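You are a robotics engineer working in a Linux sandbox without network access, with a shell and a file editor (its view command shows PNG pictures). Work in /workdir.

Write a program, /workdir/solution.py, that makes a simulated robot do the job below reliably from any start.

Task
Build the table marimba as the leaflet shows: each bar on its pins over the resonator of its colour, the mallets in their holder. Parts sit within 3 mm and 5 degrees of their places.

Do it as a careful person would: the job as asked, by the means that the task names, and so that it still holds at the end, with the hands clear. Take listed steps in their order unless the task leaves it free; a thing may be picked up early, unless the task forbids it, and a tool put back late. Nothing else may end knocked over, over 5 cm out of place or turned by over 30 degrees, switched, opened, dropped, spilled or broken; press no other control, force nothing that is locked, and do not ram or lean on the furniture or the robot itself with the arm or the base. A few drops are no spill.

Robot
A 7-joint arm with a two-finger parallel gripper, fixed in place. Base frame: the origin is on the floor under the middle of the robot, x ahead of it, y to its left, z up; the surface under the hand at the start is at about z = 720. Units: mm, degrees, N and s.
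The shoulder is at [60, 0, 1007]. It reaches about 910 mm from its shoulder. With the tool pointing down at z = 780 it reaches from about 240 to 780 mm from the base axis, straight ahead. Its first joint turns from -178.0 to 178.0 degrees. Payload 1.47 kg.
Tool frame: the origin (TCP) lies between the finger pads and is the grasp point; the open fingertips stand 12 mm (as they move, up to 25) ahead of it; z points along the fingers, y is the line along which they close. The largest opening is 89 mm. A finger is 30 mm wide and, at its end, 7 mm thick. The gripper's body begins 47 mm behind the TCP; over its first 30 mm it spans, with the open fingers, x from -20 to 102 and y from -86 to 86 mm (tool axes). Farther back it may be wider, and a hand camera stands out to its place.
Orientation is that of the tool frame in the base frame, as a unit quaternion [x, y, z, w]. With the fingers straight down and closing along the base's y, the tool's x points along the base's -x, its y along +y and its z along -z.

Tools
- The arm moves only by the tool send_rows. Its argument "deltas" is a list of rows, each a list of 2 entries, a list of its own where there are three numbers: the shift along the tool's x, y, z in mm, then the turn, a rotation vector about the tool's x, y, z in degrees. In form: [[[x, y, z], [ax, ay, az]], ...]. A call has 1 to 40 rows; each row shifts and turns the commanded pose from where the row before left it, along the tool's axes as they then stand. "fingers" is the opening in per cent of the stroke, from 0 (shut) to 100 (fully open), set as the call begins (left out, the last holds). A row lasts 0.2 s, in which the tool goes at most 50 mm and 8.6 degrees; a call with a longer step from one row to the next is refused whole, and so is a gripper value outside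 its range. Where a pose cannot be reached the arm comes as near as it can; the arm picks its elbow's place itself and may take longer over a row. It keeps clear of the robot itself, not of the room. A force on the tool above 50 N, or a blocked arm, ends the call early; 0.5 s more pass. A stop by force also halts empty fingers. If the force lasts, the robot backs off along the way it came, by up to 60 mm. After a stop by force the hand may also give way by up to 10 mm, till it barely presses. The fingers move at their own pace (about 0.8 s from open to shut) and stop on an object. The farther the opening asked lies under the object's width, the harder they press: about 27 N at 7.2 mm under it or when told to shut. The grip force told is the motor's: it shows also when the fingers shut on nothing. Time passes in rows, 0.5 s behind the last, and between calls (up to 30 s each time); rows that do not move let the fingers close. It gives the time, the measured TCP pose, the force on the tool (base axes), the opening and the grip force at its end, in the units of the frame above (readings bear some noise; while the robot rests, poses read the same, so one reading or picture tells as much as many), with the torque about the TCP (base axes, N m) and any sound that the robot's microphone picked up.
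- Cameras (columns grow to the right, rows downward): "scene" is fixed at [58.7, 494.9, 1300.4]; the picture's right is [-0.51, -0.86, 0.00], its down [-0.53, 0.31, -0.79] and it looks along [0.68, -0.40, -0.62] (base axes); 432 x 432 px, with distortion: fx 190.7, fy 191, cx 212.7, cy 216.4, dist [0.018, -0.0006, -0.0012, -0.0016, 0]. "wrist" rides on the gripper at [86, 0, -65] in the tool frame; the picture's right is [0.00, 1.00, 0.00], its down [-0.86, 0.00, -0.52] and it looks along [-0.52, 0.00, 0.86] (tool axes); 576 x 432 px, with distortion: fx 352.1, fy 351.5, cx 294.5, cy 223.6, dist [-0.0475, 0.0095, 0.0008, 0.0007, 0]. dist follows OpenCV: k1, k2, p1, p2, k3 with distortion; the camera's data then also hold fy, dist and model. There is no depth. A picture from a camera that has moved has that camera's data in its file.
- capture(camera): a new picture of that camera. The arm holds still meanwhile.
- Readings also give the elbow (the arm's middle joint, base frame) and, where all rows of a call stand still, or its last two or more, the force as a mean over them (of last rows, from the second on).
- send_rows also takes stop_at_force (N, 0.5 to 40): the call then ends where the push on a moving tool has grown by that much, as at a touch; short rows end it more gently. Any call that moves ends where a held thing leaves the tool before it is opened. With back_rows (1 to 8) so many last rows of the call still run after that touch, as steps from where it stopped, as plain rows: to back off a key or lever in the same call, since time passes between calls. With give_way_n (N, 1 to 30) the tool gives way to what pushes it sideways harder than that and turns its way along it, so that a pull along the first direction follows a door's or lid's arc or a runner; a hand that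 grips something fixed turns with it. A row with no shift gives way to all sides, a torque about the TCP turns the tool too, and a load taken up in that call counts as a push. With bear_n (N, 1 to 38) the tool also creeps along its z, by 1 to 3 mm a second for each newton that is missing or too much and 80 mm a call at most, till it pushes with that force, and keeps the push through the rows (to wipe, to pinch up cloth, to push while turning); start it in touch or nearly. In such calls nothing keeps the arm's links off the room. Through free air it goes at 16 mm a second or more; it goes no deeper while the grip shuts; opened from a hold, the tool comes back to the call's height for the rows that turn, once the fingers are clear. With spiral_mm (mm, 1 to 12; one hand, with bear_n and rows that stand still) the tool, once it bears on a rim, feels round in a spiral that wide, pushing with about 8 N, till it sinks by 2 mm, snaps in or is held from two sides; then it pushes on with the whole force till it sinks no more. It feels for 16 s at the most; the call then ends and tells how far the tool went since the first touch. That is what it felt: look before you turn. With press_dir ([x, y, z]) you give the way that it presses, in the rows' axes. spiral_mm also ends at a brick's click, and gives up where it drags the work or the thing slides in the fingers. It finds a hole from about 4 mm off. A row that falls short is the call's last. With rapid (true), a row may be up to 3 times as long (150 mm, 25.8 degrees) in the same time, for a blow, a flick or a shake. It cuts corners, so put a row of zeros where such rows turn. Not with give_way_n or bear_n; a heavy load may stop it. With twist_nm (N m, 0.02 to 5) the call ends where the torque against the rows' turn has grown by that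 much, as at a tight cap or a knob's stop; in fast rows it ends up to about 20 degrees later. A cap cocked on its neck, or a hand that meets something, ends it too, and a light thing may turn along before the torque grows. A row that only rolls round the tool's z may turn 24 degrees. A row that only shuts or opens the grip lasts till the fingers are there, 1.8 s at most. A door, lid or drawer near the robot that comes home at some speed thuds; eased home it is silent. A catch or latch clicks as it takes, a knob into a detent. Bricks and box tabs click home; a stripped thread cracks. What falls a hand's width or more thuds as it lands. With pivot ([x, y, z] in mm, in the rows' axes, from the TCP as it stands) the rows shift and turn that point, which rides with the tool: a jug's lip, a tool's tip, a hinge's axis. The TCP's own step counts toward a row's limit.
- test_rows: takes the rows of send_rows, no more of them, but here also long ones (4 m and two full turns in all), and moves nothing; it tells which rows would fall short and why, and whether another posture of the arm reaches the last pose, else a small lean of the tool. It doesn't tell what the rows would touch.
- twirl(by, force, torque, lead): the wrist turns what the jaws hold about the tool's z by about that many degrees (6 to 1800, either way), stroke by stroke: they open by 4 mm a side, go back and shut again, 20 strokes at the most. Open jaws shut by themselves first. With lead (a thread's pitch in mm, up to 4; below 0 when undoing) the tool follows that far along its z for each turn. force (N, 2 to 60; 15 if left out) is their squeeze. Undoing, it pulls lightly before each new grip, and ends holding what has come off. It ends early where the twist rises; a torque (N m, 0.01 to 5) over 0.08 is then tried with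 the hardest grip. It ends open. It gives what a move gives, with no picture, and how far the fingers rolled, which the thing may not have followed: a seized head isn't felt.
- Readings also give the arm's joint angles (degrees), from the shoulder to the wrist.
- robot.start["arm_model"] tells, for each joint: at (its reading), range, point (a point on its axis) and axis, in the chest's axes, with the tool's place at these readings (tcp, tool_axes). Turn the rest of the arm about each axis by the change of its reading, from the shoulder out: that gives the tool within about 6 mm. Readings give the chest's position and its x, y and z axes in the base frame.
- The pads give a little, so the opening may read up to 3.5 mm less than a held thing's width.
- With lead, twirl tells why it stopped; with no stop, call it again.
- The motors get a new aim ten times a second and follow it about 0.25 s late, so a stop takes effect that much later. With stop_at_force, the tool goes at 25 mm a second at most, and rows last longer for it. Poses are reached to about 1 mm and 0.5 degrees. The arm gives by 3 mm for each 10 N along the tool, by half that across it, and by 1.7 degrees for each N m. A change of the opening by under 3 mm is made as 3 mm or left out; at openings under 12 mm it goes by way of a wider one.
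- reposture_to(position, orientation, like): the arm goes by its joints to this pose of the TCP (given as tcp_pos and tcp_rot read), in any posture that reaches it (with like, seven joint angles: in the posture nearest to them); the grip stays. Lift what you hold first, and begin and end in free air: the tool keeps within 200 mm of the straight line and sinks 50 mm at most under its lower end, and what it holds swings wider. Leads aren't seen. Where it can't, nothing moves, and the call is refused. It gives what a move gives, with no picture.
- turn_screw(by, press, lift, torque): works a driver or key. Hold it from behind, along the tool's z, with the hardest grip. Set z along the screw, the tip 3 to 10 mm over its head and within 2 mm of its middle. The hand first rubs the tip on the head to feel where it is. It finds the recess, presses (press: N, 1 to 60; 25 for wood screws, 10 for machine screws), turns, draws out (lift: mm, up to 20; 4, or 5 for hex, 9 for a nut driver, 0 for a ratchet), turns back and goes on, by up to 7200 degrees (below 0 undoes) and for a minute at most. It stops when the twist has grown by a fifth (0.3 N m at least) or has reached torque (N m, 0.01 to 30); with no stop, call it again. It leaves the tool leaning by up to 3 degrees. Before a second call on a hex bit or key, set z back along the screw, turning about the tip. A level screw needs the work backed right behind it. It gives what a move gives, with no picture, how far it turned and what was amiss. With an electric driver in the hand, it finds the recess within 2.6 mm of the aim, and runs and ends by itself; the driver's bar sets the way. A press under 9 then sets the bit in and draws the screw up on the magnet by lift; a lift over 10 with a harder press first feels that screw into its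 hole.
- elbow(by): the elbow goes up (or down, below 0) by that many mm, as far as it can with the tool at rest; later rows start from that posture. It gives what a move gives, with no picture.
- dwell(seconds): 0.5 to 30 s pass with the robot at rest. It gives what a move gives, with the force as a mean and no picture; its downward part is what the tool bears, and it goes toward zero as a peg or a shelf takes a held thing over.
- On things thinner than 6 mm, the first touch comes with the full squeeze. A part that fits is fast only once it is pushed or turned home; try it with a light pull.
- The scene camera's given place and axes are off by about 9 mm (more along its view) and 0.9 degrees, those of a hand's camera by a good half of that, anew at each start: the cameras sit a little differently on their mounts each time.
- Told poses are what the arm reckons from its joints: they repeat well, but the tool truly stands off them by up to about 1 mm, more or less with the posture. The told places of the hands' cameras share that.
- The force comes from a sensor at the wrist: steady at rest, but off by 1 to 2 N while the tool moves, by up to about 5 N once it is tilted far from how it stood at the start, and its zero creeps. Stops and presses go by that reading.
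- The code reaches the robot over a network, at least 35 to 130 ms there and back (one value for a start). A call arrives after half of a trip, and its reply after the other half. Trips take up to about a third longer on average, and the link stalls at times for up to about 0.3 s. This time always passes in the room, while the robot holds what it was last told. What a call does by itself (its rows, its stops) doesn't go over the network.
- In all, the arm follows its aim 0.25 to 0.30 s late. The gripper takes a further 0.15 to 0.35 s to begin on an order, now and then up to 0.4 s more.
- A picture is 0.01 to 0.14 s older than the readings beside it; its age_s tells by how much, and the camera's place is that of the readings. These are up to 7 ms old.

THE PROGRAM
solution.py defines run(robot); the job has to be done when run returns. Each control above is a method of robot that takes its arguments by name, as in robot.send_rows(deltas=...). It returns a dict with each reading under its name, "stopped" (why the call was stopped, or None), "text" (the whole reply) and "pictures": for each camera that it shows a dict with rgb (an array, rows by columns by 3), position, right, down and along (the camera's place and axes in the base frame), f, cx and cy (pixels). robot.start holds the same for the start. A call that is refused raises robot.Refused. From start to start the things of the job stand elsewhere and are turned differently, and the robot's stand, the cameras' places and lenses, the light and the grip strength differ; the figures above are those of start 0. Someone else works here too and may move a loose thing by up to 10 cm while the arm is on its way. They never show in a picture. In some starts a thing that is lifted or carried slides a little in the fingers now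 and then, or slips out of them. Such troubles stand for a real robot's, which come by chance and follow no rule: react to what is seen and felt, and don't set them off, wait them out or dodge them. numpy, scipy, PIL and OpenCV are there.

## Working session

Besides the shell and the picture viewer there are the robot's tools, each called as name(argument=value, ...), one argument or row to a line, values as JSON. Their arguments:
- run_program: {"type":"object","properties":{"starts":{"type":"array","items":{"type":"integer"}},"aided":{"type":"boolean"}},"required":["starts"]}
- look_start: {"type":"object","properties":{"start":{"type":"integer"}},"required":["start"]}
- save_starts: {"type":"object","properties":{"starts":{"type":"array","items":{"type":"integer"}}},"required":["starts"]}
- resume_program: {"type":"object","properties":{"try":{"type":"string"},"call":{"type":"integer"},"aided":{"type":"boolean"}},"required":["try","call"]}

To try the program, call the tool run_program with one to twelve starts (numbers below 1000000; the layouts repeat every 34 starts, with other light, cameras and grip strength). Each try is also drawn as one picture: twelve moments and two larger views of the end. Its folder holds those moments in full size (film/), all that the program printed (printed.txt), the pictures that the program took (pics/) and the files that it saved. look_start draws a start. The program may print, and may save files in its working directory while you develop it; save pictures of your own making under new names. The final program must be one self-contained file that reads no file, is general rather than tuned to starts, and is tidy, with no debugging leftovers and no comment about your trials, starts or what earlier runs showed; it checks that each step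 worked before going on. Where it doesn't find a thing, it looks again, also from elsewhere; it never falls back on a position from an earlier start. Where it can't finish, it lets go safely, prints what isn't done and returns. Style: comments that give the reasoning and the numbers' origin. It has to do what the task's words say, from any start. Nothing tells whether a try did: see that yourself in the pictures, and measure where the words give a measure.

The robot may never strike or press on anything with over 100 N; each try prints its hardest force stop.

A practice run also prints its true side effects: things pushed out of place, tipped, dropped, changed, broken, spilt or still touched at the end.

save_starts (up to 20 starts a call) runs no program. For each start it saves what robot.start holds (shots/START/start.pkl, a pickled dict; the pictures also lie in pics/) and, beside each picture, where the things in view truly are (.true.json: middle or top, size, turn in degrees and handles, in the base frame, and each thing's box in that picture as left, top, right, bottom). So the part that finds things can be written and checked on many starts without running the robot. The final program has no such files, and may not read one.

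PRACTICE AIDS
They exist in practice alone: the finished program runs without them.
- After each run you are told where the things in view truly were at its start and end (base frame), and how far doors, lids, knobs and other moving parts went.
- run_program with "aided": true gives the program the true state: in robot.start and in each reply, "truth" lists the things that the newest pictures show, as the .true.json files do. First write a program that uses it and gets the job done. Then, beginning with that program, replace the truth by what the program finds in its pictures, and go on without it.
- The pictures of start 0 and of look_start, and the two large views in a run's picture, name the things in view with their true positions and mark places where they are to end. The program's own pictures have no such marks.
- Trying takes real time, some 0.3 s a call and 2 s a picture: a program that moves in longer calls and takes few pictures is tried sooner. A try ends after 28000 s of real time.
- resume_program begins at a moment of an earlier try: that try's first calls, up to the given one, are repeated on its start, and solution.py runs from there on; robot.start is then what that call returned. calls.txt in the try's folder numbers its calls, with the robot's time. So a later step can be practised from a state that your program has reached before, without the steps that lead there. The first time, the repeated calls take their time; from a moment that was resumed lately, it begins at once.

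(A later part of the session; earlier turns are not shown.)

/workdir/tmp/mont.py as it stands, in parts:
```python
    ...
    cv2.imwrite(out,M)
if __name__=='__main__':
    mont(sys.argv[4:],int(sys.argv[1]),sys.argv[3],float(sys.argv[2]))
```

View /workdir/tmp/m1.png

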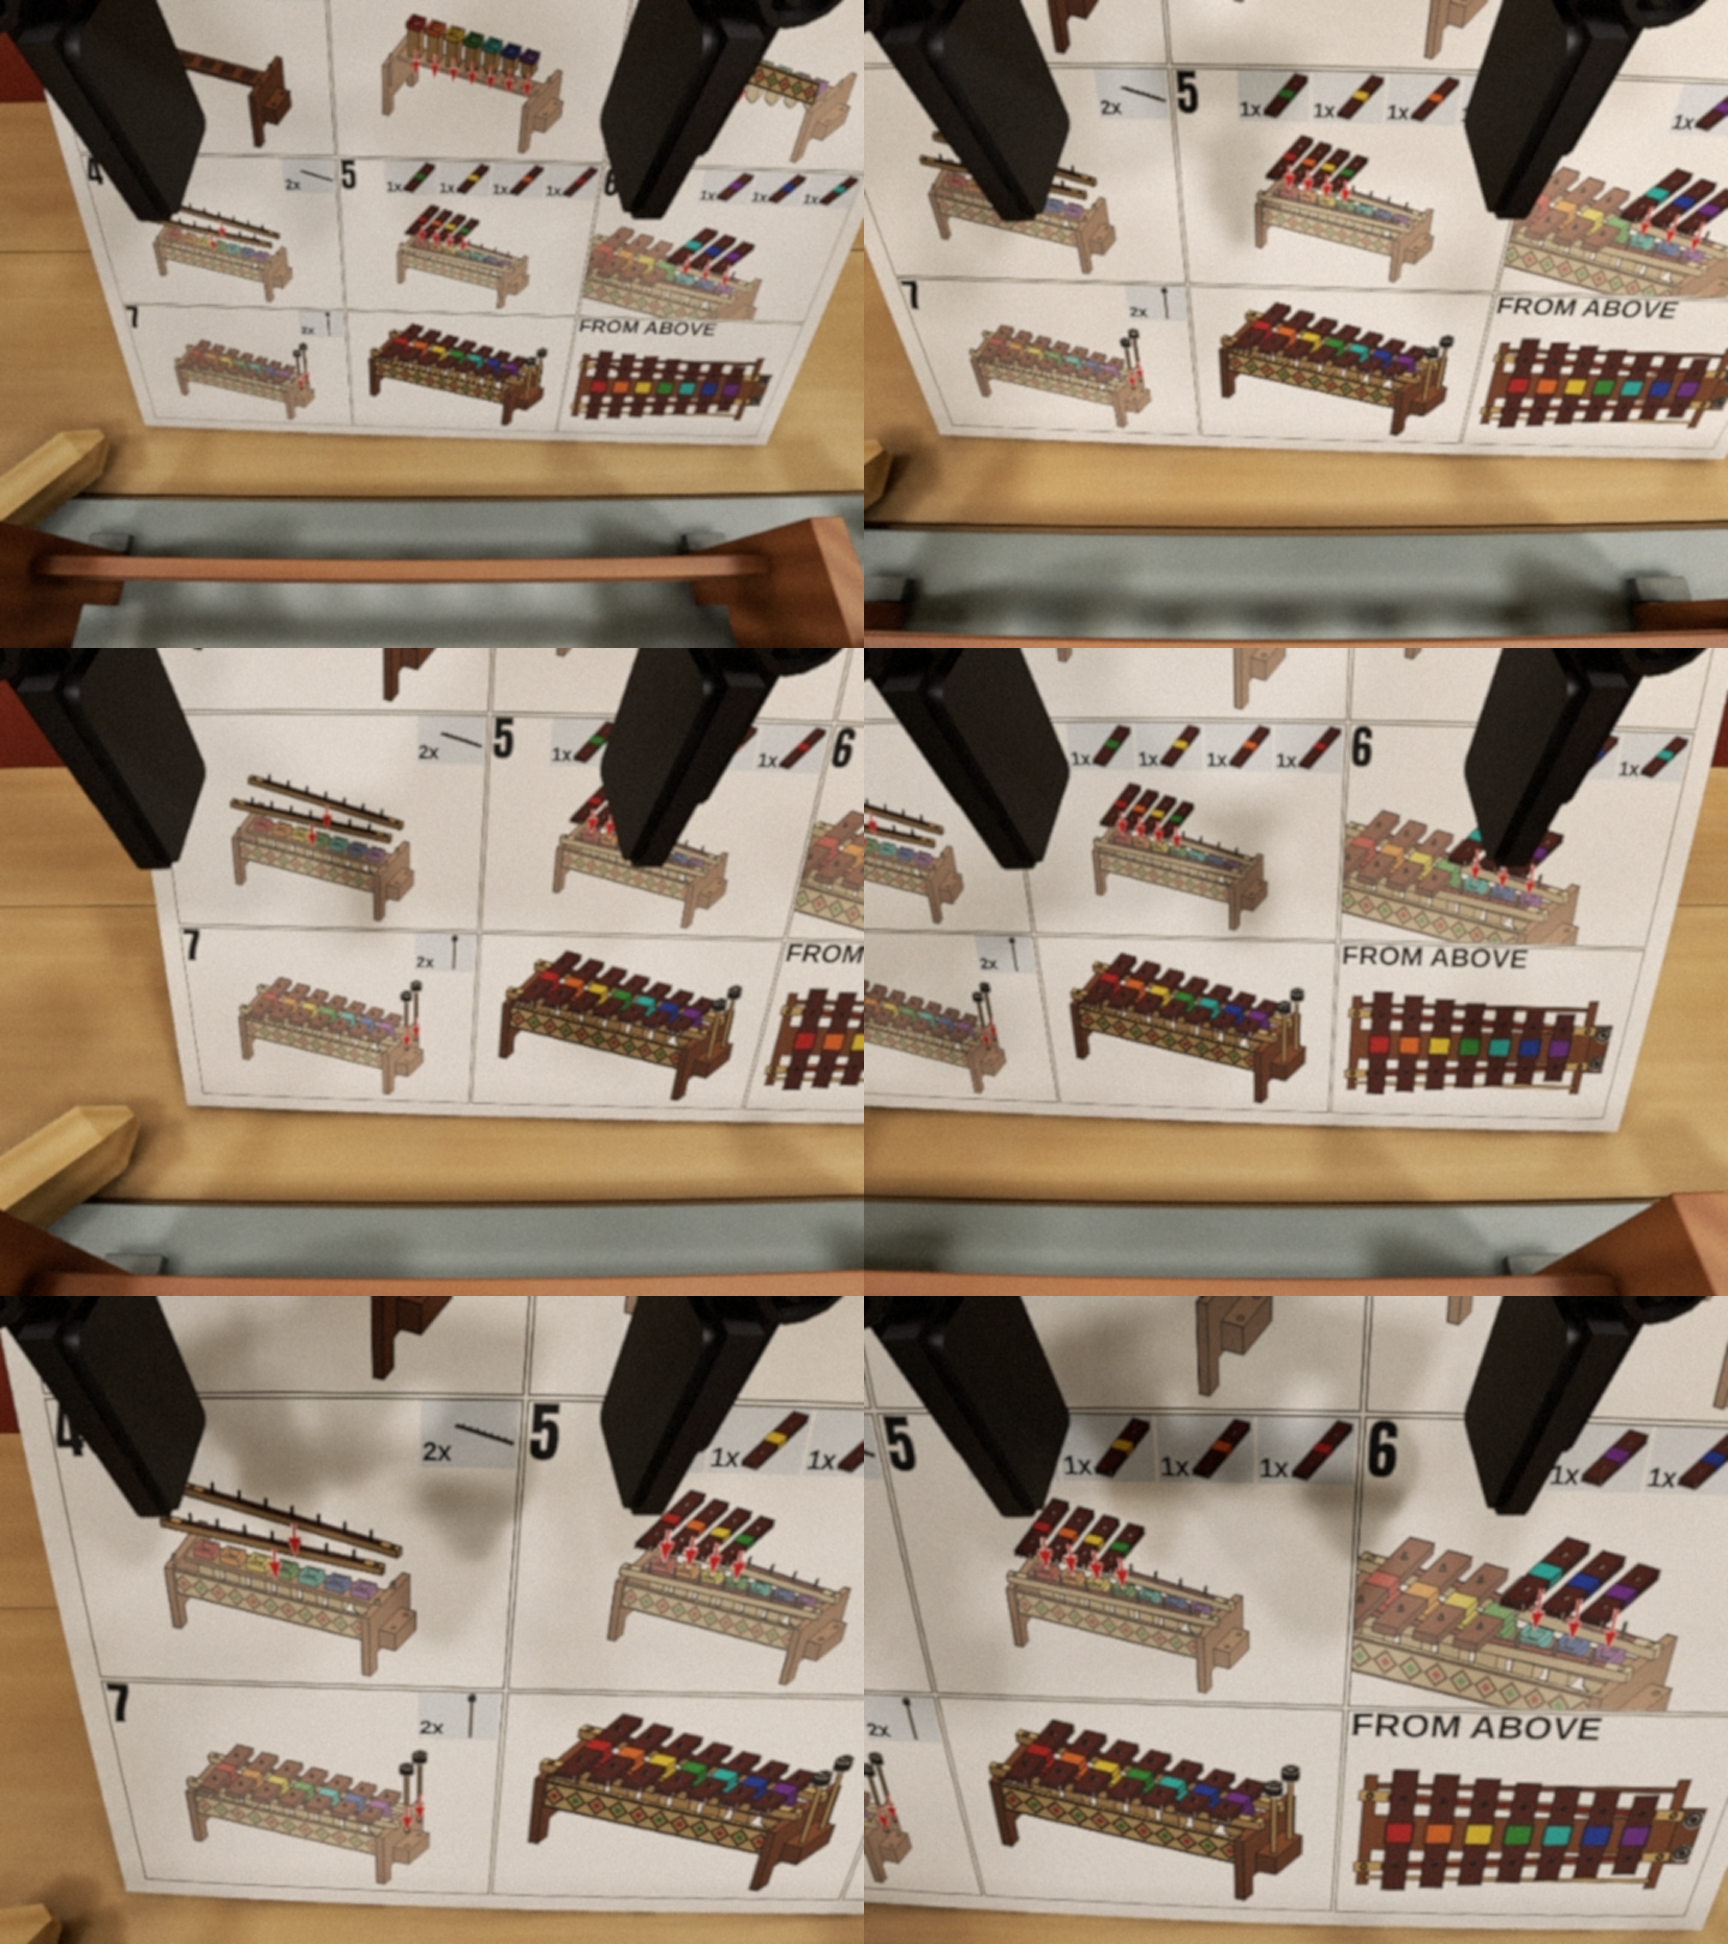

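View /workdir/tmp/m2.png

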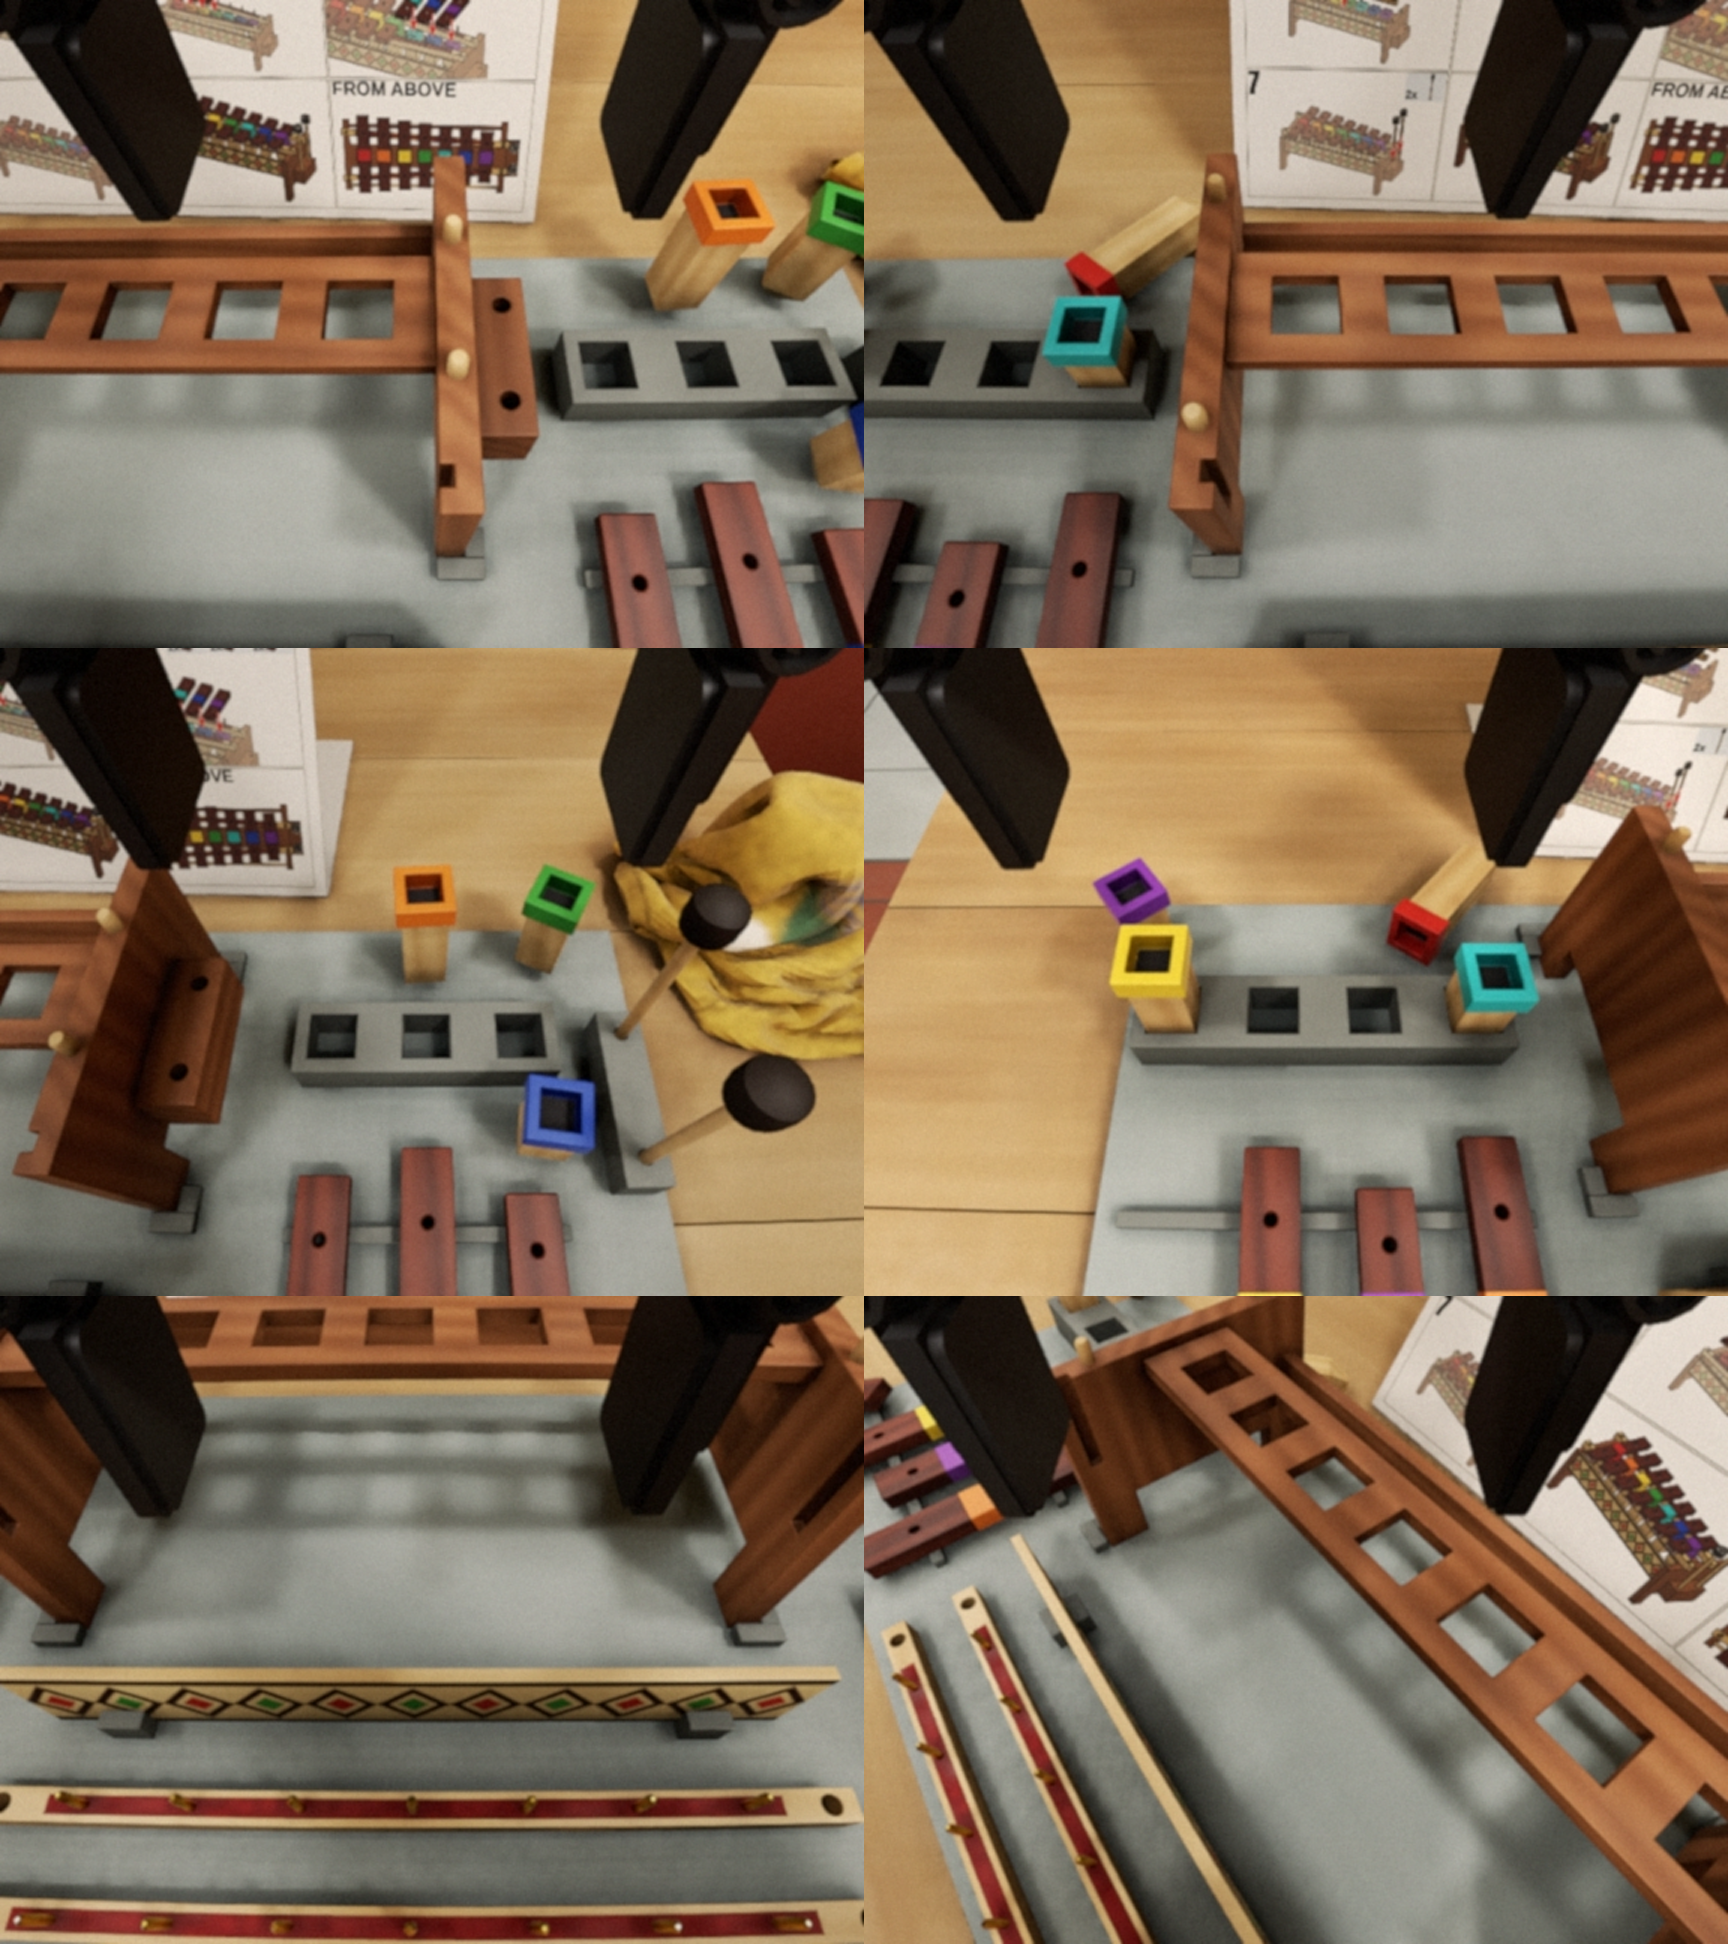

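```bash
cd /workdir; cat > tmp/kin.py <<'E'
import numpy as np, cv2
from scipy.spatial.transform import Rotation as Rot
def rotv(v):
    return cv2.Rodrigues(np.asarray(v,float))[0]
def rx(a): return rotv([np.radians(a),0,0])
def ry(a): return rotv([0,np.radians(a),0])
def rz(a): return rotv([0,0,np.radians(a)])
def pose(R,p):
    T=np.eye(4);T[:3,:3]=R;T[:3,3]=p;return T
def logr(R): return Rot.from_matrix(R).as_rotvec()
DOWN=np.diag([1.,-1,-1])
class Kin:
    def __init__(s,start):
        m=start['arm_model']; c=np.array(start['chest position'])
        s.at=np.array(m['at']); s.lim=np.array(m['range']); s.pt=np.array(m['point'])+c
        s.ax=np.array(m['axis']); s.ax/=np.linalg.norm(s.ax,axis=1)[:,None]
        s.T0=pose(Rot.from_matrix(np.array(m['tool_axes']).T).as_matrix(),np.array(m['tcp'])+c)
    def fk(s,q):
        R=np.eye(3);p=np.zeros(3);P=[];A=[]
        for a,o,d in zip(s.ax,s.pt,np.radians(q-s.at)):
            P.append(R@o+p);A.append(R@a)
            Q=rotv(a*d); p=p+R@(o-Q@o); R=R@Q
        return pose(R,p)@s.T0,np.array(P),np.array(A)
    def ik(s,T,q0=None):
        if q0 is None:
            w=T[:3,3]-200*T[:3,2]
            az=np.degrees(np.arctan2(w[1]-s.pt[0,1],w[0]-s.pt[0,0]))
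            q=np.array([az,10,0,100,0,80,0.])
            C=s.fk(q)[0]; D=C[:3,:3].T@T[:3,:3]
            q[6]=np.degrees(np.arctan2(D[1,0]-D[0,1],D[0,0]+D[1,1]))
        else: q=np.array(q0,float)
        for it in range(60):
            C,P,A=s.fk(q)
            e=np.r_[T[:3,3]-C[:3,3],300*logr(T[:3,:3]@C[:3,:3].T)]
            if np.linalg.norm(e)<0.5: 
                q[6]=(q[6]+180)%360-180
                return q
            J=np.vstack([np.cross(A,C[:3,3]-P).T,300*A.T]); J[:,2]=0
            d=np.degrees(J.T@np.linalg.solve(J@J.T+100*np.eye(6),e))
            q+=d*min(1,25/np.abs(d).max())
        return None
E
cat > tmp/t1.py <<'E'
import sys;sys.path.insert(0,'tmp')
from kin import *
import pickle,time
np.set_printoptions(precision=2,suppress=True,linewidth=200)
for s in range(0,34,3):
    d=pickle.load(open(f'shots/{s}/start.pkl','rb'))
    T=pose(Rot.from_quat(d['tcp_rot']).as_matrix(),d['tcp_pos']); w=d['pictures']['wrist']
    C=np.linalg.inv(T)@pose(np.c_[w['right'],w['down'],w['along']],w['position'])
    print(s,C[:3,3],C[:3,2],C[:3,0],w['f'],w['cx'],w['cy'],w['dist'],d['grip_width'],d['pictures']['scene']['position'])
k=Kin(d)
T,P,A=k.fk(np.zeros(7));print(T,P,A)
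for z in (760,800,900):
  for tilt in (0,10,20,30,45):
    last=None
    for x in range(600,1000,5):
        q=k.ik(pose(ry(-tilt)@DOWN,[x,0,z]))
        if q is None: break
        last=(x,q)
    print(z,tilt,last)
for x in (150,200,250,300,400,500,600,700): print(x,k.ik(pose(DOWN,[x,0,760])),k.ik(pose(DOWN,[x,0,950])))
E
python3 tmp/t1.py
```

```text
0 [ 85.6   0.  -64.7] [-0.52  0.    0.86] [-0.  1. -0.] 352.1 294.5 223.6 [-0.05  0.01  0.    0.    0.  ] 88.7 [  58.7  494.9 1300.4]
3 [ 87.    -0.38 -64.5 ] [-0.52  0.    0.86] [ 0.  1. -0.] 352.1 294.5 223.6 [-0.05  0.01  0.    0.    0.  ] 88.9 [  57.6  644.2 1299.7]
6 [ 85.83   0.16 -64.53] [-0.52  0.    0.86] [ 0.  1. -0.] 352.1 294.5 223.6 [-0.05  0.01  0.    0.    0.  ] 88.8 [  53.8  493.3 1465.7]
9 [ 85.8    0.66 -64.9 ] [-0.52  0.    0.86] [0. 1. 0.] 352.1 294.5 223.6 [-0.05  0.01  0.    0.    0.  ] 88.8 [ 222.1  642.7 1456.9]
12 [ 86.    0.5 -64.8] [-0.52  0.    0.86] [ 0.  1. -0.] 352.1 294.5 223.6 [-0.05  0.01  0.    0.    0.  ] 88.8 [  56.1 -492.7 1459.2]
15 [ 86.8   0.7 -64.5] [-0.52 -0.    0.86] [-0.  1.  0.] 352.1 294.5 223.6 [-0.05  0.01  0.    0.    0.  ] 88.8 [  57.1  643.7 1467.4]
18 [ 87.1  -0.2 -64.5] [-0.52  0.    0.86] [-0.  1. -0.] 352.1 294.5 223.6 [-0.05  0.01  0.    0.    0.  ] 88.7 [ 225.1  492.7 1466.7]
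21 [ 86.4  -0.6 -64.8] [-0.52  0.    0.86] [0. 1. 0.] 352.1 294.5 223.6 [-0.05  0.01  0.    0.    0.  ] 88.7 [  56.1  494.1 1306.4]
24 [ 85.8    0.73 -64.6 ] [-0.52  0.    0.86] [0. 1. 0.] 352.1 294.5 223.6 [-0.05  0.01  0.    0.    0.  ] 88.8 [  56.9  643.2 1459.9]
27 [ 85.8    0.34 -64.7 ] [-0.52  0.    0.86] [ 0.  1. -0.] 352.1 294.5 223.6 [-0.05  0.01  0.    0.    0.  ] 88.8 [  57.1  494.5 1307.4]
30 [ 85.37   0.3  -64.77] [-0.52 -0.    0.86] [0. 1. 0.] 352.1 294.5 223.6 [-0.05  0.01  0.    0.    0.  ] 88.9 [ 225.5  636.3 1294.2]
33 [ 85.9  -0.5 -64.9] [-0.52  0.    0.86] [-0.  1. -0.] 352.1 294.5 223.6 [-0.05  0.01  0.    0.    0.  ] 88.8 [  57.1 -494.8 1306.6]
[[  -1.     -0.     -0.    -41.04]
 [   0.     -1.      0.      0.05]
 [  -0.      0.      1.   1889.38]
 [   0.      0.      0.      1.  ]] [[  60.      0.1  1007.1 ]
 [  60.      0.1  1007.1 ]
 [  60.      0.14 1300.06]
 [ 112.49    0.16 1300.1 ]
 [  35.02    0.1  1642.56]
 [  35.02    0.1  1642.56]
 [ -41.05    0.09 1739.58]] [[ 0.  0.  1.]
 [-0.  1.  0.]
 [-0.  0.  1.]
 [ 0.  1.  0.]
 [ 0. -0.  1.]
 [ 0.  1. -0.]
 [-0.  0.  1.]]
760 0 (785, array([-0.01, 77.55,  0.  , 27.2 ,  0.01, 75.2 , -0.  ]))
760 10 (825, array([-0.01, 77.08,  0.  , 30.84,  0.01, 62.07, -0.01]))
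760 20 (860, array([-0.01, 77.07,  0.  , 34.78,  0.01, 48.14, -0.01]))
760 30 (890, array([-0.01, 79.07,  0.  , 36.07,  0.01, 34.85, -0.01]))
760 45 (925, array([-0.01, 89.75,  0.  , 25.34,  0.01, 19.89, -0.01]))
800 0 (780, array([-0.01, 69.47,  0.  , 35.55,  0.01, 74.96, -0.  ]))
800 10 (825, array([-0.01, 73.79,  0.  , 30.38,  0.01, 65.82, -0.01]))
800 20 (865, array([-0.01, 78.61,  0.  , 25.4 ,  0.01, 55.95, -0.01]))
800 30 (895, array([-0.01, 77.19,  0.  , 32.96,  0.01, 39.85, -0.01]))
800 45 (930, array([-0.01, 83.26,  0.  , 30.76,  0.01, 20.97, -0.01]))
900 0 (770, array([-0.01, 65.72,  0.  , 26.04,  0.01, 88.19, -0.  ]))
900 10 (815, array([-0.01, 66.93,  0.  , 26.62,  0.01, 76.41, -0.  ]))
900 20 (855, array([-0.01, 65.73,  0.  , 32.75,  0.01, 61.5 , -0.01]))
900 30 (895, array([-0.01, 73.56,  0.  , 23.33,  0.01, 53.06, -0.01]))
900 45 (935, array([-0.01, 73.45,  0.  , 32.49,  0.01, 29.05, -0.01]))
150 None [ -0.04 -95.14   0.   170.11   0.   105.03  -0.03]
200 [ -0.04 -62.94   0.   196.61  -0.    46.35  -0.02] [ -0.03 -79.     0.   168.21   0.    90.8   -0.02]
250 [ -0.03 -28.68   0.   185.01  -0.01  23.68  -0.01] [ -0.02 -62.94   0.   164.11   0.    78.83  -0.01]
300 [ -0.02 -14.64   0.   175.17  -0.01  19.48  -0.  ] [ -0.02 -48.51   0.   158.41   0.    70.1   -0.01]
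400 [ -0.01   2.79   0.   155.79  -0.01  21.41  -0.  ] [ -0.01 -24.4    0.   143.48   0.    60.91  -0.01]
500 [ -0.01  16.71   0.   135.24  -0.    28.05  -0.  ] [ -0.01  -4.5    0.   124.89   0.    59.61  -0.01]
600 [ -0.01  30.67   0.   112.05   0.    37.27  -0.  ] [ -0.01  14.13   0.   102.06   0.    63.81  -0.  ]
700 [-0.01 47.44  0.   82.39  0.01 50.18 -0.01] [-0.01 35.61  0.   70.07  0.01 74.32 -0.01]
```

```bash
cd /workdir; cat tmp/kin.py > solution.py; cat >> solution.py <<'E'
import pickle,time
def run(robot):
    k=Kin(robot.start)
    C=pose(np.c_[[0,1,0],[-0.8551,0,-0.5185],[-0.5185,0,0.8551]],[86,0,-65])
    P=np.array([351,60,0.])
    out=[]
    def view(at,dist,yaw,pitch=0,roll=0,zmin=915,f=None):
        R=rz(yaw)@ry(pitch)@rx(roll)@DOWN
        Rc=R@C[:3,:3]
        while True:
            T=pose(Rc,P+at-dist*Rc[:,2])@np.linalg.inv(C)
            if T[2,3]>=zmin: break
            dist+=5
        q=k.ik(T)
        if q is None or np.any(q<k.lim[:,0]+2) or np.any(q>k.lim[:,1]-2):
            print('no ik',at,yaw,q); return
        t=time.time()
        try: r=robot.reposture_to(position=T[:3,3].tolist(),orientation=Rot.from_matrix(R).as_quat().tolist(),like=q.tolist())
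        except robot.Refused as e:
            print('refused',at,yaw,e); return
        if f is not None: r=robot.send_rows(deltas=[[[0,0,0],[0,0,0]]]*5,fingers=f)
        c=robot.capture(camera='wrist')
        Tm=pose(Rot.from_quat(c['tcp_rot']).as_matrix(),c['tcp_pos']) if 'tcp_pos' in c else None
        print(len(out),at,yaw,'t',r['time_s'],'err',(np.array(r['tcp_pos'])-T[:3,3]).round(1),np.degrees(logr(Rot.from_quat(r['tcp_rot']).as_matrix()@R.T)).round(2),'dq',(np.array(r['joint angles'])-q).round(0),r['grip_width'])
        if not out: print(c.keys(), r['text'])
        out.append(dict(r={a:b for a,b in r.items() if a!='pictures'},pic=c['pictures']['wrist']))
    view(np.array([100,0,740]),520,0,-20)
    view(np.array([100,-300,740]),480,-20,-20)
    view(np.array([100,300,740]),480,20,-20)
    view(np.array([380,0,850]),330,150,10,zmin=1050)
    view(np.array([380,100,850]),330,170,10,zmin=1050)
    view(np.array([330,0,830]),330,90,0,zmin=1050)
    for y in (170,0,-170):
        for yaw,pitch in ((150,0),(90,0),(0,0),(-90,0),(-150,0),(0,-30)):
            view(np.array([130,y,810]),200,yaw,pitch,zmin=930)
    for yaw in (-90,0,90):
        view(np.array([139,-400,800]),220,yaw,0,zmin=980)
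    for y in (-300,-130,130,300):
        for yaw,pitch in ((-90,0),(0,-10),(90,0)):
            view(np.array([-30,y,740]),200,yaw,pitch,zmin=900)
    for yaw in (-90,0,90):
        view(np.array([160,330,760]),220,yaw,0,zmin=920)
    for f in (100,70,50,30,15,0):
        view(np.array([250,420,720]),220,140,0,zmin=920,f=f)
    pickle.dump(out,open('views.pkl','wb'))
E
```

```text
(no output)
```

run_program(
  starts=[21],
)

```text
start 21: the program ran to its end; ended at 121 s after 82 calls; force stops 0; side effects: none; picture: runs/005_start21/film.png
truly, at the start (base frame, mm): red resonator middle [490.0, 360.0, 781.0], turned -90.0 degrees; red marimba bar middle [343.0, -250.0, 742.0], turned -90.0 degrees; orange resonator middle [538.0, -183.0, 777.0], turned -155.0 degrees; orange marimba bar middle [343.0, 305.0, 742.0], turned -90.0 degrees; yellow resonator middle [553.0, 574.0, 734.0], turned -76.0 degrees; yellow marimba bar middle [343.0, 415.0, 742.0], turned -90.0 degrees; green resonator middle [545.0, -256.0, 769.0], turned -9.0 degrees; green marimba bar middle [343.0, -195.0, 742.0], turned -90.0 degrees; teal resonator middle [545.0, 322.0, 765.0], turned -70.0 degrees; teal marimba bar middle [338.0, 530.0, 735.0], turned -144.0 degrees; blue resonator middle [490.0, -250.0, 761.0], turned -90.0 degrees; blue marimba bar middle [343.0, -305.0, 742.0], turned -90.0 degrees; purple resonator middle [568.0, 449.0, 757.0], turned -171.0 degrees; purple marimba bar middle [343.0, 360.0, 742.0], turned -90.0 degrees; inlaid front panel middle [351.0, 60.0, 753.0], turned -90.0 degrees; pin rail middle [307.0, 60.0, 745.0], turned -90.0 degrees
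truly, at the end (base frame, mm): red resonator middle [490.0, 360.0, 781.0], turned -90.0 degrees; red marimba bar middle [343.0, -250.0, 742.0], turned -90.0 degrees; orange resonator middle [538.0, -183.0, 777.0], turned -155.0 degrees; orange marimba bar middle [343.0, 305.0, 742.0], turned -90.0 degrees; yellow resonator middle [553.0, 574.0, 734.0], turned -76.0 degrees; yellow marimba bar middle [343.0, 415.0, 742.0], turned -90.0 degrees; green resonator middle [545.0, -256.0, 769.0], turned -9.0 degrees; green marimba bar middle [343.0, -195.0, 742.0], turned -90.0 degrees; teal resonator middle [545.0, 322.0, 765.0], turned -70.0 degrees; teal marimba bar middle [338.0, 530.0, 735.0], turned -144.0 degrees; blue resonator middle [490.0, -250.0, 761.0], turned -90.0 degrees; blue marimba bar middle [343.0, -305.0, 742.0], turned -90.0 degrees; purple resonator middle [568.0, 449.0, 757.0], turned -171.0 degrees; purple marimba bar middle [343.0, 360.0, 742.0], turned -90.0 degrees; inlaid front panel middle [351.0, 60.0, 753.0], turned -90.0 degrees; pin rail middle [307.0, 60.0, 745.0], turned -90.0 degrees
 810] 0 t 57.0 err [-0.3  0.3 -0.3] [0.   0.11 0.11] dq [-1.  0.  1.  0.  0.  0. -0.] 88.7
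20 [ 130 -170  810] -90 t 59.5 err [-0.4  0.2 -0.5] [ 0.  0. -0.] dq [ 1.  0. -1.  0. -0. -0.  0.] 88.7
21 [ 130 -170  810] -150 t 61.6 err [0.  0.  0.1] [-0.22 -0.06 -0.34] dq [-2. -0.  2. -0.  0. -0.  0.] 88.7
22 [ 130 -170  810] 0 t 65.8 err [ 0.3  0.6 -0.2] [-0.03 -0.13  0.11] dq [ 0.  0. -0. -0.  0. -0. -0.] 88.7
23 [ 139 -400  800] -90 t 68.3 err [ 0.1 -0.2  0.2] [0.16 0.   0.16] dq [ 1.  0. -2. -0.  1.  0. -1.] 88.7
24 [ 139 -400  800] 0 t 70.8 err [-0.2 -0.5 -0.1] [0.11 0.11 0.11] dq [-0.  0.  0. -0. -0.  0.  0.] 88.7
25 [ 139 -400  800] 90 t 73.4 err [-0.2  0.5 -0.4] [-0.08 -0.24  0.16] dq [-4. -0.  4.  0. -0. -0.  0.] 88.7
26 [ -30 -300  740] -90 t 77.5 err [-0.4  0.2 -0.1] [ 0.08 -0.24 -0.  ] dq [ 4. -0. -4.  0. -1. -0.  0.] 88.7
27 [ -30 -300  740] 0 t 80.2 err [ 0.4  0.7 -0. ] [-0.01  0.02  0.11] dq [ 2.  0. -2. -0. -1.  0.  1.] 88.7
28 [ -30 -300  740] 90 t 82.5 err [0.3 0.2 0.1] [-0.16  0.    0.  ] dq [ 1. -0. -0.  0. -0. -0.  0.] 88.7
29 [ -30 -130  740] -90 t 87.1 err [0.4 0.1 0.1] [-0.16 -0.   -0.  ] dq [-0.  0.  0. -0.  0. -0.  0.] 88.7
30 [ -30 -130  740] 0 t 89.6 err [-0.2  0.7 -0.6] [-0.24  0.02  0.09] dq [ 1.  0. -0.  0. -1. -0.  0.] 88.7
31 [ -30 -130  740] 90 t 92.0 err [ 0.  -0.1 -0.1] [0.   0.16 0.16] dq [ 0.  0. -0. -0. -0.  0.  0.] 88.7
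32 [-30 130 740] -90 t 97.0 err [ 0.2 -0.4  0.1] [-0.16 -0.    0.16] dq [-2.  0.  2. -0.  1.  0. -1.] 88.7
33 [-30 130 740] 0 t 99.3 err [-0.2  0.7  0.5] [0.1  0.13 0.12] dq [-1.  0.  1. -0.  1.  0. -1.] 88.7
34 [-30 130 740] 90 t 102.0 err [-0.5  0.2 -0. ] [-0.   -0.32  0.16] dq [-0. -0.  0.  0. -0. -0.  0.] 88.7
35 [-30 300 740] -90 t 106.5 err [ 0.   0.5 -0.5] [-0.24  0.08 -0.  ] dq [-4.  0.  4. -0.  1.  0. -0.] 88.7
36 [-30 300 740] 0 t 109.0 err [-0.   0.5 -0. ] [ 0.01  0.02 -0.11] dq [-6.  0.  6. -0.  0. -0. -0.] 88.7
37 [-30 300 740] 90 t 111.7 err [ 0.5  0.4 -0. ] [-0.16  0.    0.16] dq [-2.  0.  2. -0. -0.  0.  0.] 88.7
38 [160 330 760] -90 t 115.7 err [-0.3  0.4 -0. ] [0.08 0.08 0.08] dq [ 1.  0. -1. -0.  0.  0. -0.] 88.7
39 [160 330 760] 0 t 118.3 err [-0.5  0.3  0.4] [0.11 0.   0.23] dq [-0. -0.  0.  0. -0. -0. -0.] 88.7
40 [160 330 760] 90 t 120.8 err [-0.2  0.4 -0. ] [0.   0.16 0.32] dq [ 0.  0. -0. -0.  0.  0. -0.] 88.7
no ik [250 420 720] 140 None
no ik [250 420 720] 140 None
no ik [250 420 720] 140 None
no ik [250 420 720] 140 None
no ik [250 420 720] 140 None
no ik [250 420 720] 140 None
```

```bash
cd /workdir; ls runs/*start21; head -22 runs/*start21/printed.txt
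```

```text
calls.txt
film
film.png
pics
printed.txt
solution.py
views.pkl
0 [100   0 740] 0 t 3.3 err [ 0.  -0.1 -0.1] [0.34 0.08 0.06] dq [-0.  0.  0. -0.  0.  0. -0.] 88.7
dict_keys(['stopped', 'text', 'taken', 'pictures']) time_s: 3.3
tcp_pos: [493.7, 59.9, 1159.5]
tcp_rot: [0.985, 0.0, 0.173, -0.003]
force: [0.0, -0.1, 0.0]
torque: [0.02, -0.01, 0.01]
grip_width: 88.7
grasp_force: 0.1
joint angles: [9.1, -22.1, 0.1, 113.7, -3.0, 68.7, 9.9]
elbow: [-0.9, -10.0, 1298.0]
chest position: [0.0, -0.2, 1007.0]
chest axes: [[1.0, 0.0, 0.0], [0.0, 1.0, 0.0], [0.0, 0.0, 1.0]]
1 [ 100 -300  740] -20 t 5.8 err [-0.1  1.3 -0.1] [ 0.17  0.09 -0.09] dq [ 1. -0. -1. -0. -0.  0.  0.] 88.7
2 [100 300 740] 20 t 8.9 err [ 0.4 -0.5 -0. ] [-0.11 -0.01 -0.14] dq [-16.   0.  16.  -0.  -1.   0.   1.] 88.7
3 [380   0 850] 150 t 13.7 err [-0.  -0.2  0.4] [ 0.3  -0.06 -0.11] dq [-5. -0.  5. -0. -1.  0.  1.] 88.7
4 [380 100 850] 170 t 15.7 err [ 0.2 -0.4  0. ] [-0.05 -0.13 -0.14] dq [-4.  0.  4.  0. -1.  0.  1.] 88.7
5 [330   0 830] 90 t 18.7 err [-0.3  0.3 -0.3] [ 0.24 -0.08  0.  ] dq [ 0. -0. -0.  1.  0. -0. -0.] 88.7
6 [130 170 810] 150 t 21.1 err [-0.7  0.1 -0.3] [-0.09 -0.33 -0.27] dq [-3. -0.  3.  0. -0. -0.  0.] 88.7
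7 [130 170 810] 90 t 23.1 err [0.3 0.2 0.1] [0.08 0.08 0.08] dq [-2.  0.  2. -0. -0.  0. -0.] 88.7
8 [130 170 810] 0 t 25.6 err [-0.5  0.4  0.1] [0.23 0.11 0.23] dq [ 4.  0. -4. -0.  1. -0. -1.] 88.7
9 [130 170 810] -90 t 28.3 err [-0.2 -0.2  0.3] [-0.32 -0.   -0.16] dq [ 7.  0. -7. -0.  0.  0.  0.] 88.7
no ik [130 170 810] -150 [ 2.85978318e+01 -1.24610932e+00  0.00000000e+00  1.24186831e+02
```

```bash
cd /workdir; cat > tmp/vm.py <<'E'
import pickle,cv2,numpy as np,sys
def grid(ims,cols,out,labels=None):
    h=max(i.shape[0] for i in ims);w=max(i.shape[1] for i in ims)
    rows=(len(ims)+cols-1)//cols
    M=np.zeros((rows*h,cols*w,3),np.uint8)
    for k,i in enumerate(ims):
        i=np.ascontiguousarray(i)
        if labels is not None: cv2.putText(i,str(labels[k]),(3,14),0,0.5,(0,255,255),1)
        M[k//cols*h:k//cols*h+i.shape[0],k%cols*w:k%cols*w+i.shape[1]]=i
    cv2.imwrite(out,M)
if __name__=='__main__':
    V=pickle.load(open(sys.argv[1],'rb')); ids=[int(a) for a in sys.argv[4:]]
    sc=float(sys.argv[3])
    grid([cv2.resize(V[i]['pic']['rgb'][:,:,::-1],None,fx=sc,fy=sc,interpolation=cv2.INTER_CUBIC if sc>1 else cv2.INTER_AREA) for i in ids],int(sys.argv[2]),'tmp/m1.png',ids)
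E
python3 tmp/vm.py runs/005_start21/views.pkl 3 1 0 1 2 3 4 5 6 7 8 9 10 11
```

```text
(no output)
```

View /workdir/tmp/m1.png

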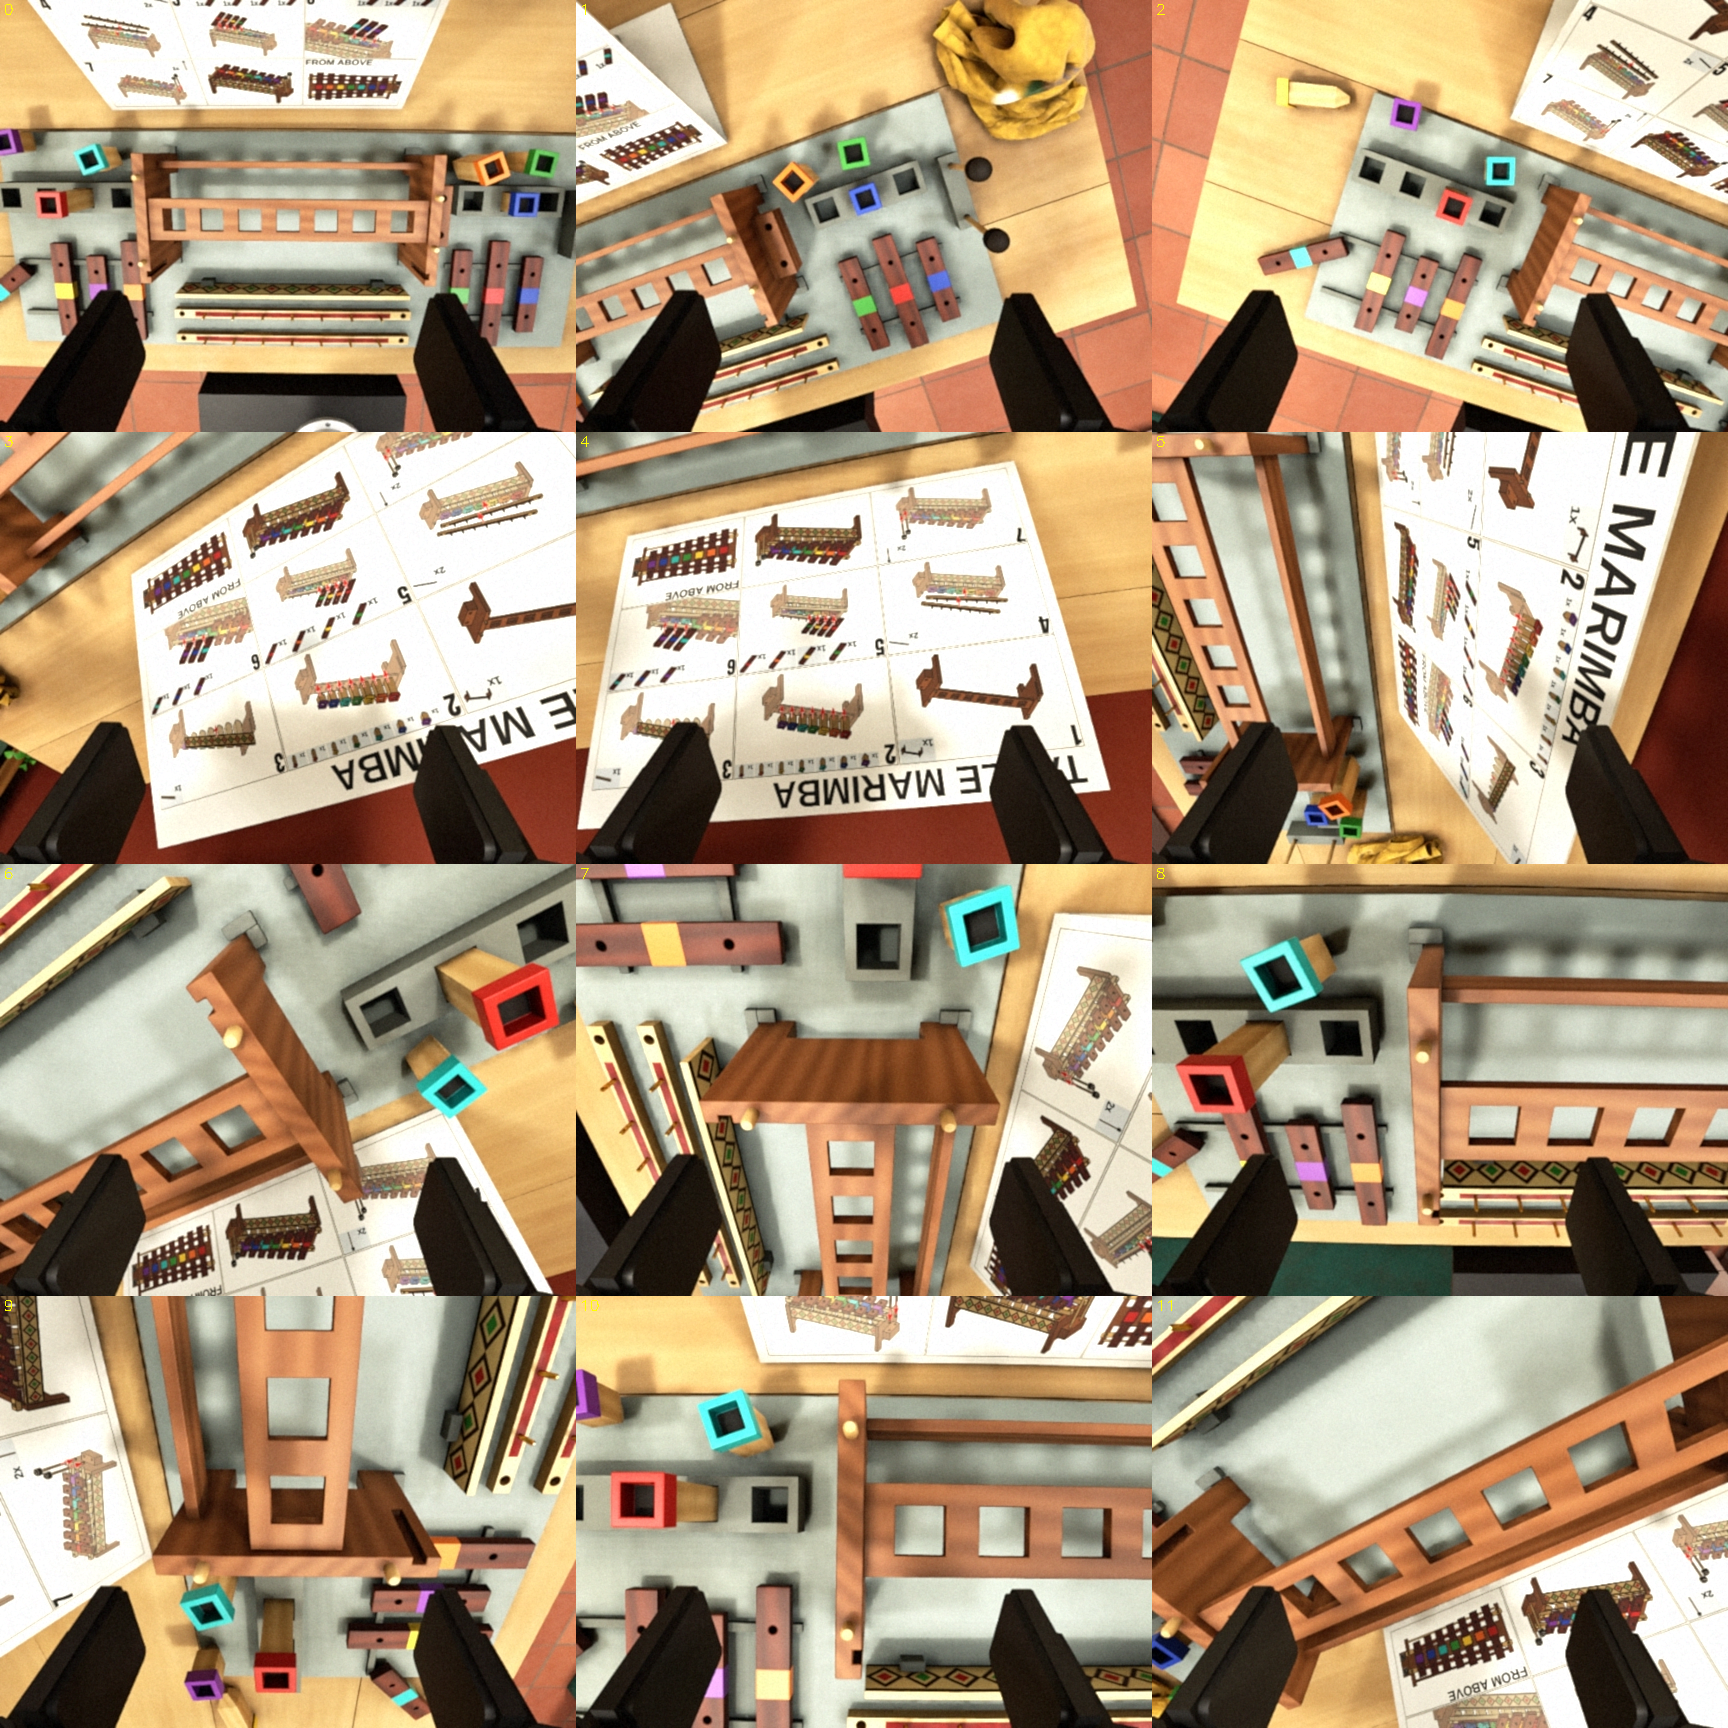

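```bash
cd /workdir; cat > tmp/ba.py <<'E'
import sys;sys.path.insert(0,'tmp')
from kin import *
import pickle
from scipy.optimize import least_squares
np.set_printoptions(precision=2,suppress=True,linewidth=200)
V=pickle.load(open('runs/005_start21/views.pkl','rb'))
def camT(p): return pose(Rot.from_matrix(np.c_[p['right'],p['down'],p['along']]).as_matrix(),p['position'])
Ts=[camT(v['pic']) for v in V]
M=[np.linalg.inv(pose(Rot.from_quat(v['r']['tcp_rot']).as_matrix(),v['r']['tcp_pos']))@T for v,T in zip(V,Ts)]
print('mount',np.mean([m[:3,3] for m in M],0),np.std([m[:3,3] for m in M],0),np.mean([m[:3,:3] for m in M],0).round(4).tolist())
p=V[0]['pic'];K=np.array([[p['f'],0,p['cx']],[0,p['fy'],p['cy']],[0,0,1]]);D=np.array(p['dist'])
sift=cv2.SIFT_create(1500,contrastThreshold=0.02);F=[]
for v in V:
    g=cv2.cvtColor(v['pic']['rgb'],cv2.COLOR_RGB2GRAY)
    m=np.full(g.shape,255,np.uint8);m[280:,:160]=0;m[280:,400:]=0
    k,d=sift.detectAndCompute(g,m)
    u=cv2.undistortPoints(np.array([a.pt for a in k])[:,None]-0.25,K,D)[:,0]
    F.append((np.c_[u,np.ones(len(u))],d))
I,J,A,B=[],[],[],[]
def epi(Ts,I,J,A,B):
    Ts=np.array(Ts);a=np.einsum('nij,nj->ni',Ts[I,:3,:3],A);b=np.einsum('nij,nj->ni',Ts[J,:3,:3],B)
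    t=Ts[J,:3,3]-Ts[I,:3,3]
    e=np.einsum('ni,ni->n',np.cross(a,b),t)
    return 352*e/np.sqrt((np.cross(t,a)**2).sum(1)+(np.cross(t,b)**2).sum(1))
bf=cv2.BFMatcher()
for i in range(len(V)):
    for j in range(i):
        m=[a for a,b in bf.knnMatch(F[i][1],F[j][1],k=2) if a.distance<0.65*b.distance]
        if len(m)<6: continue
        a=F[i][0][[x.queryIdx for x in m]];b=F[j][0][[x.trainIdx for x in m]]
        e=epi(Ts,np.full(len(m),i),np.full(len(m),j),a,b);ok=abs(e)<15
        if ok.sum()<6: continue
        I+=[i]*ok.sum();J+=[j]*ok.sum();A+=list(a[ok]);B+=list(b[ok])
I,J,A,B=map(np.array,(I,J,A,B));print(len(I))
def corr(x): return pose(rotv(np.radians(x[3:6])),x[:3])
f=lambda x:epi([T@corr(x) for T in Ts],I,J,A,B)
r=least_squares(f,np.zeros(6),loss='cauchy',f_scale=1);print(r.x,np.median(abs(r.fun)))
g=lambda x:np.r_[epi([T@corr(x[6+6*i:12+6*i])@corr(x) for i,T in enumerate(Ts)],I,J,A,B),(x[6:].reshape(-1,6)/[1,1,1,.2,.2,.2]).ravel()]
r=least_squares(g,np.r_[r.x,np.zeros(6*len(V))],loss='soft_l1',f_scale=0.4,max_nfev=25);print(r.x[:6],np.median(abs(r.fun[:len(I)])),r.x[6:].reshape(-1,6).std(0))
pickle.dump([T@corr(r.x[6+6*i:12+6*i])@corr(r.x) for i,T in enumerate(Ts)],open('tmp/poses21.pkl','wb'))
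E
time python3 tmp/ba.py; python3 tmp/vm.py runs/005_start21/views.pkl 3 1 19 20 22 23 24 25 27 30 32 33 36 39
```

```text
mount [ 86.23   0.14 -64.61] [0.49 0.49 0.14] [[0.0008, -0.8561, -0.5168], [1.0, 0.0007, 0.0003], [0.0001, -0.5168, 0.8561]]
4834
[ 4.58  2.66 -0.09  0.19  0.03 -0.4 ] 0.32242580409652
[ 1.8  -0.79  6.1   0.18  0.39 -0.21] 0.28285064816654554 [2.35 3.17 1.12 0.65 0.35 0.29]
real	0m17.348s
user	0m26.714s
sys	0m0.474s
```

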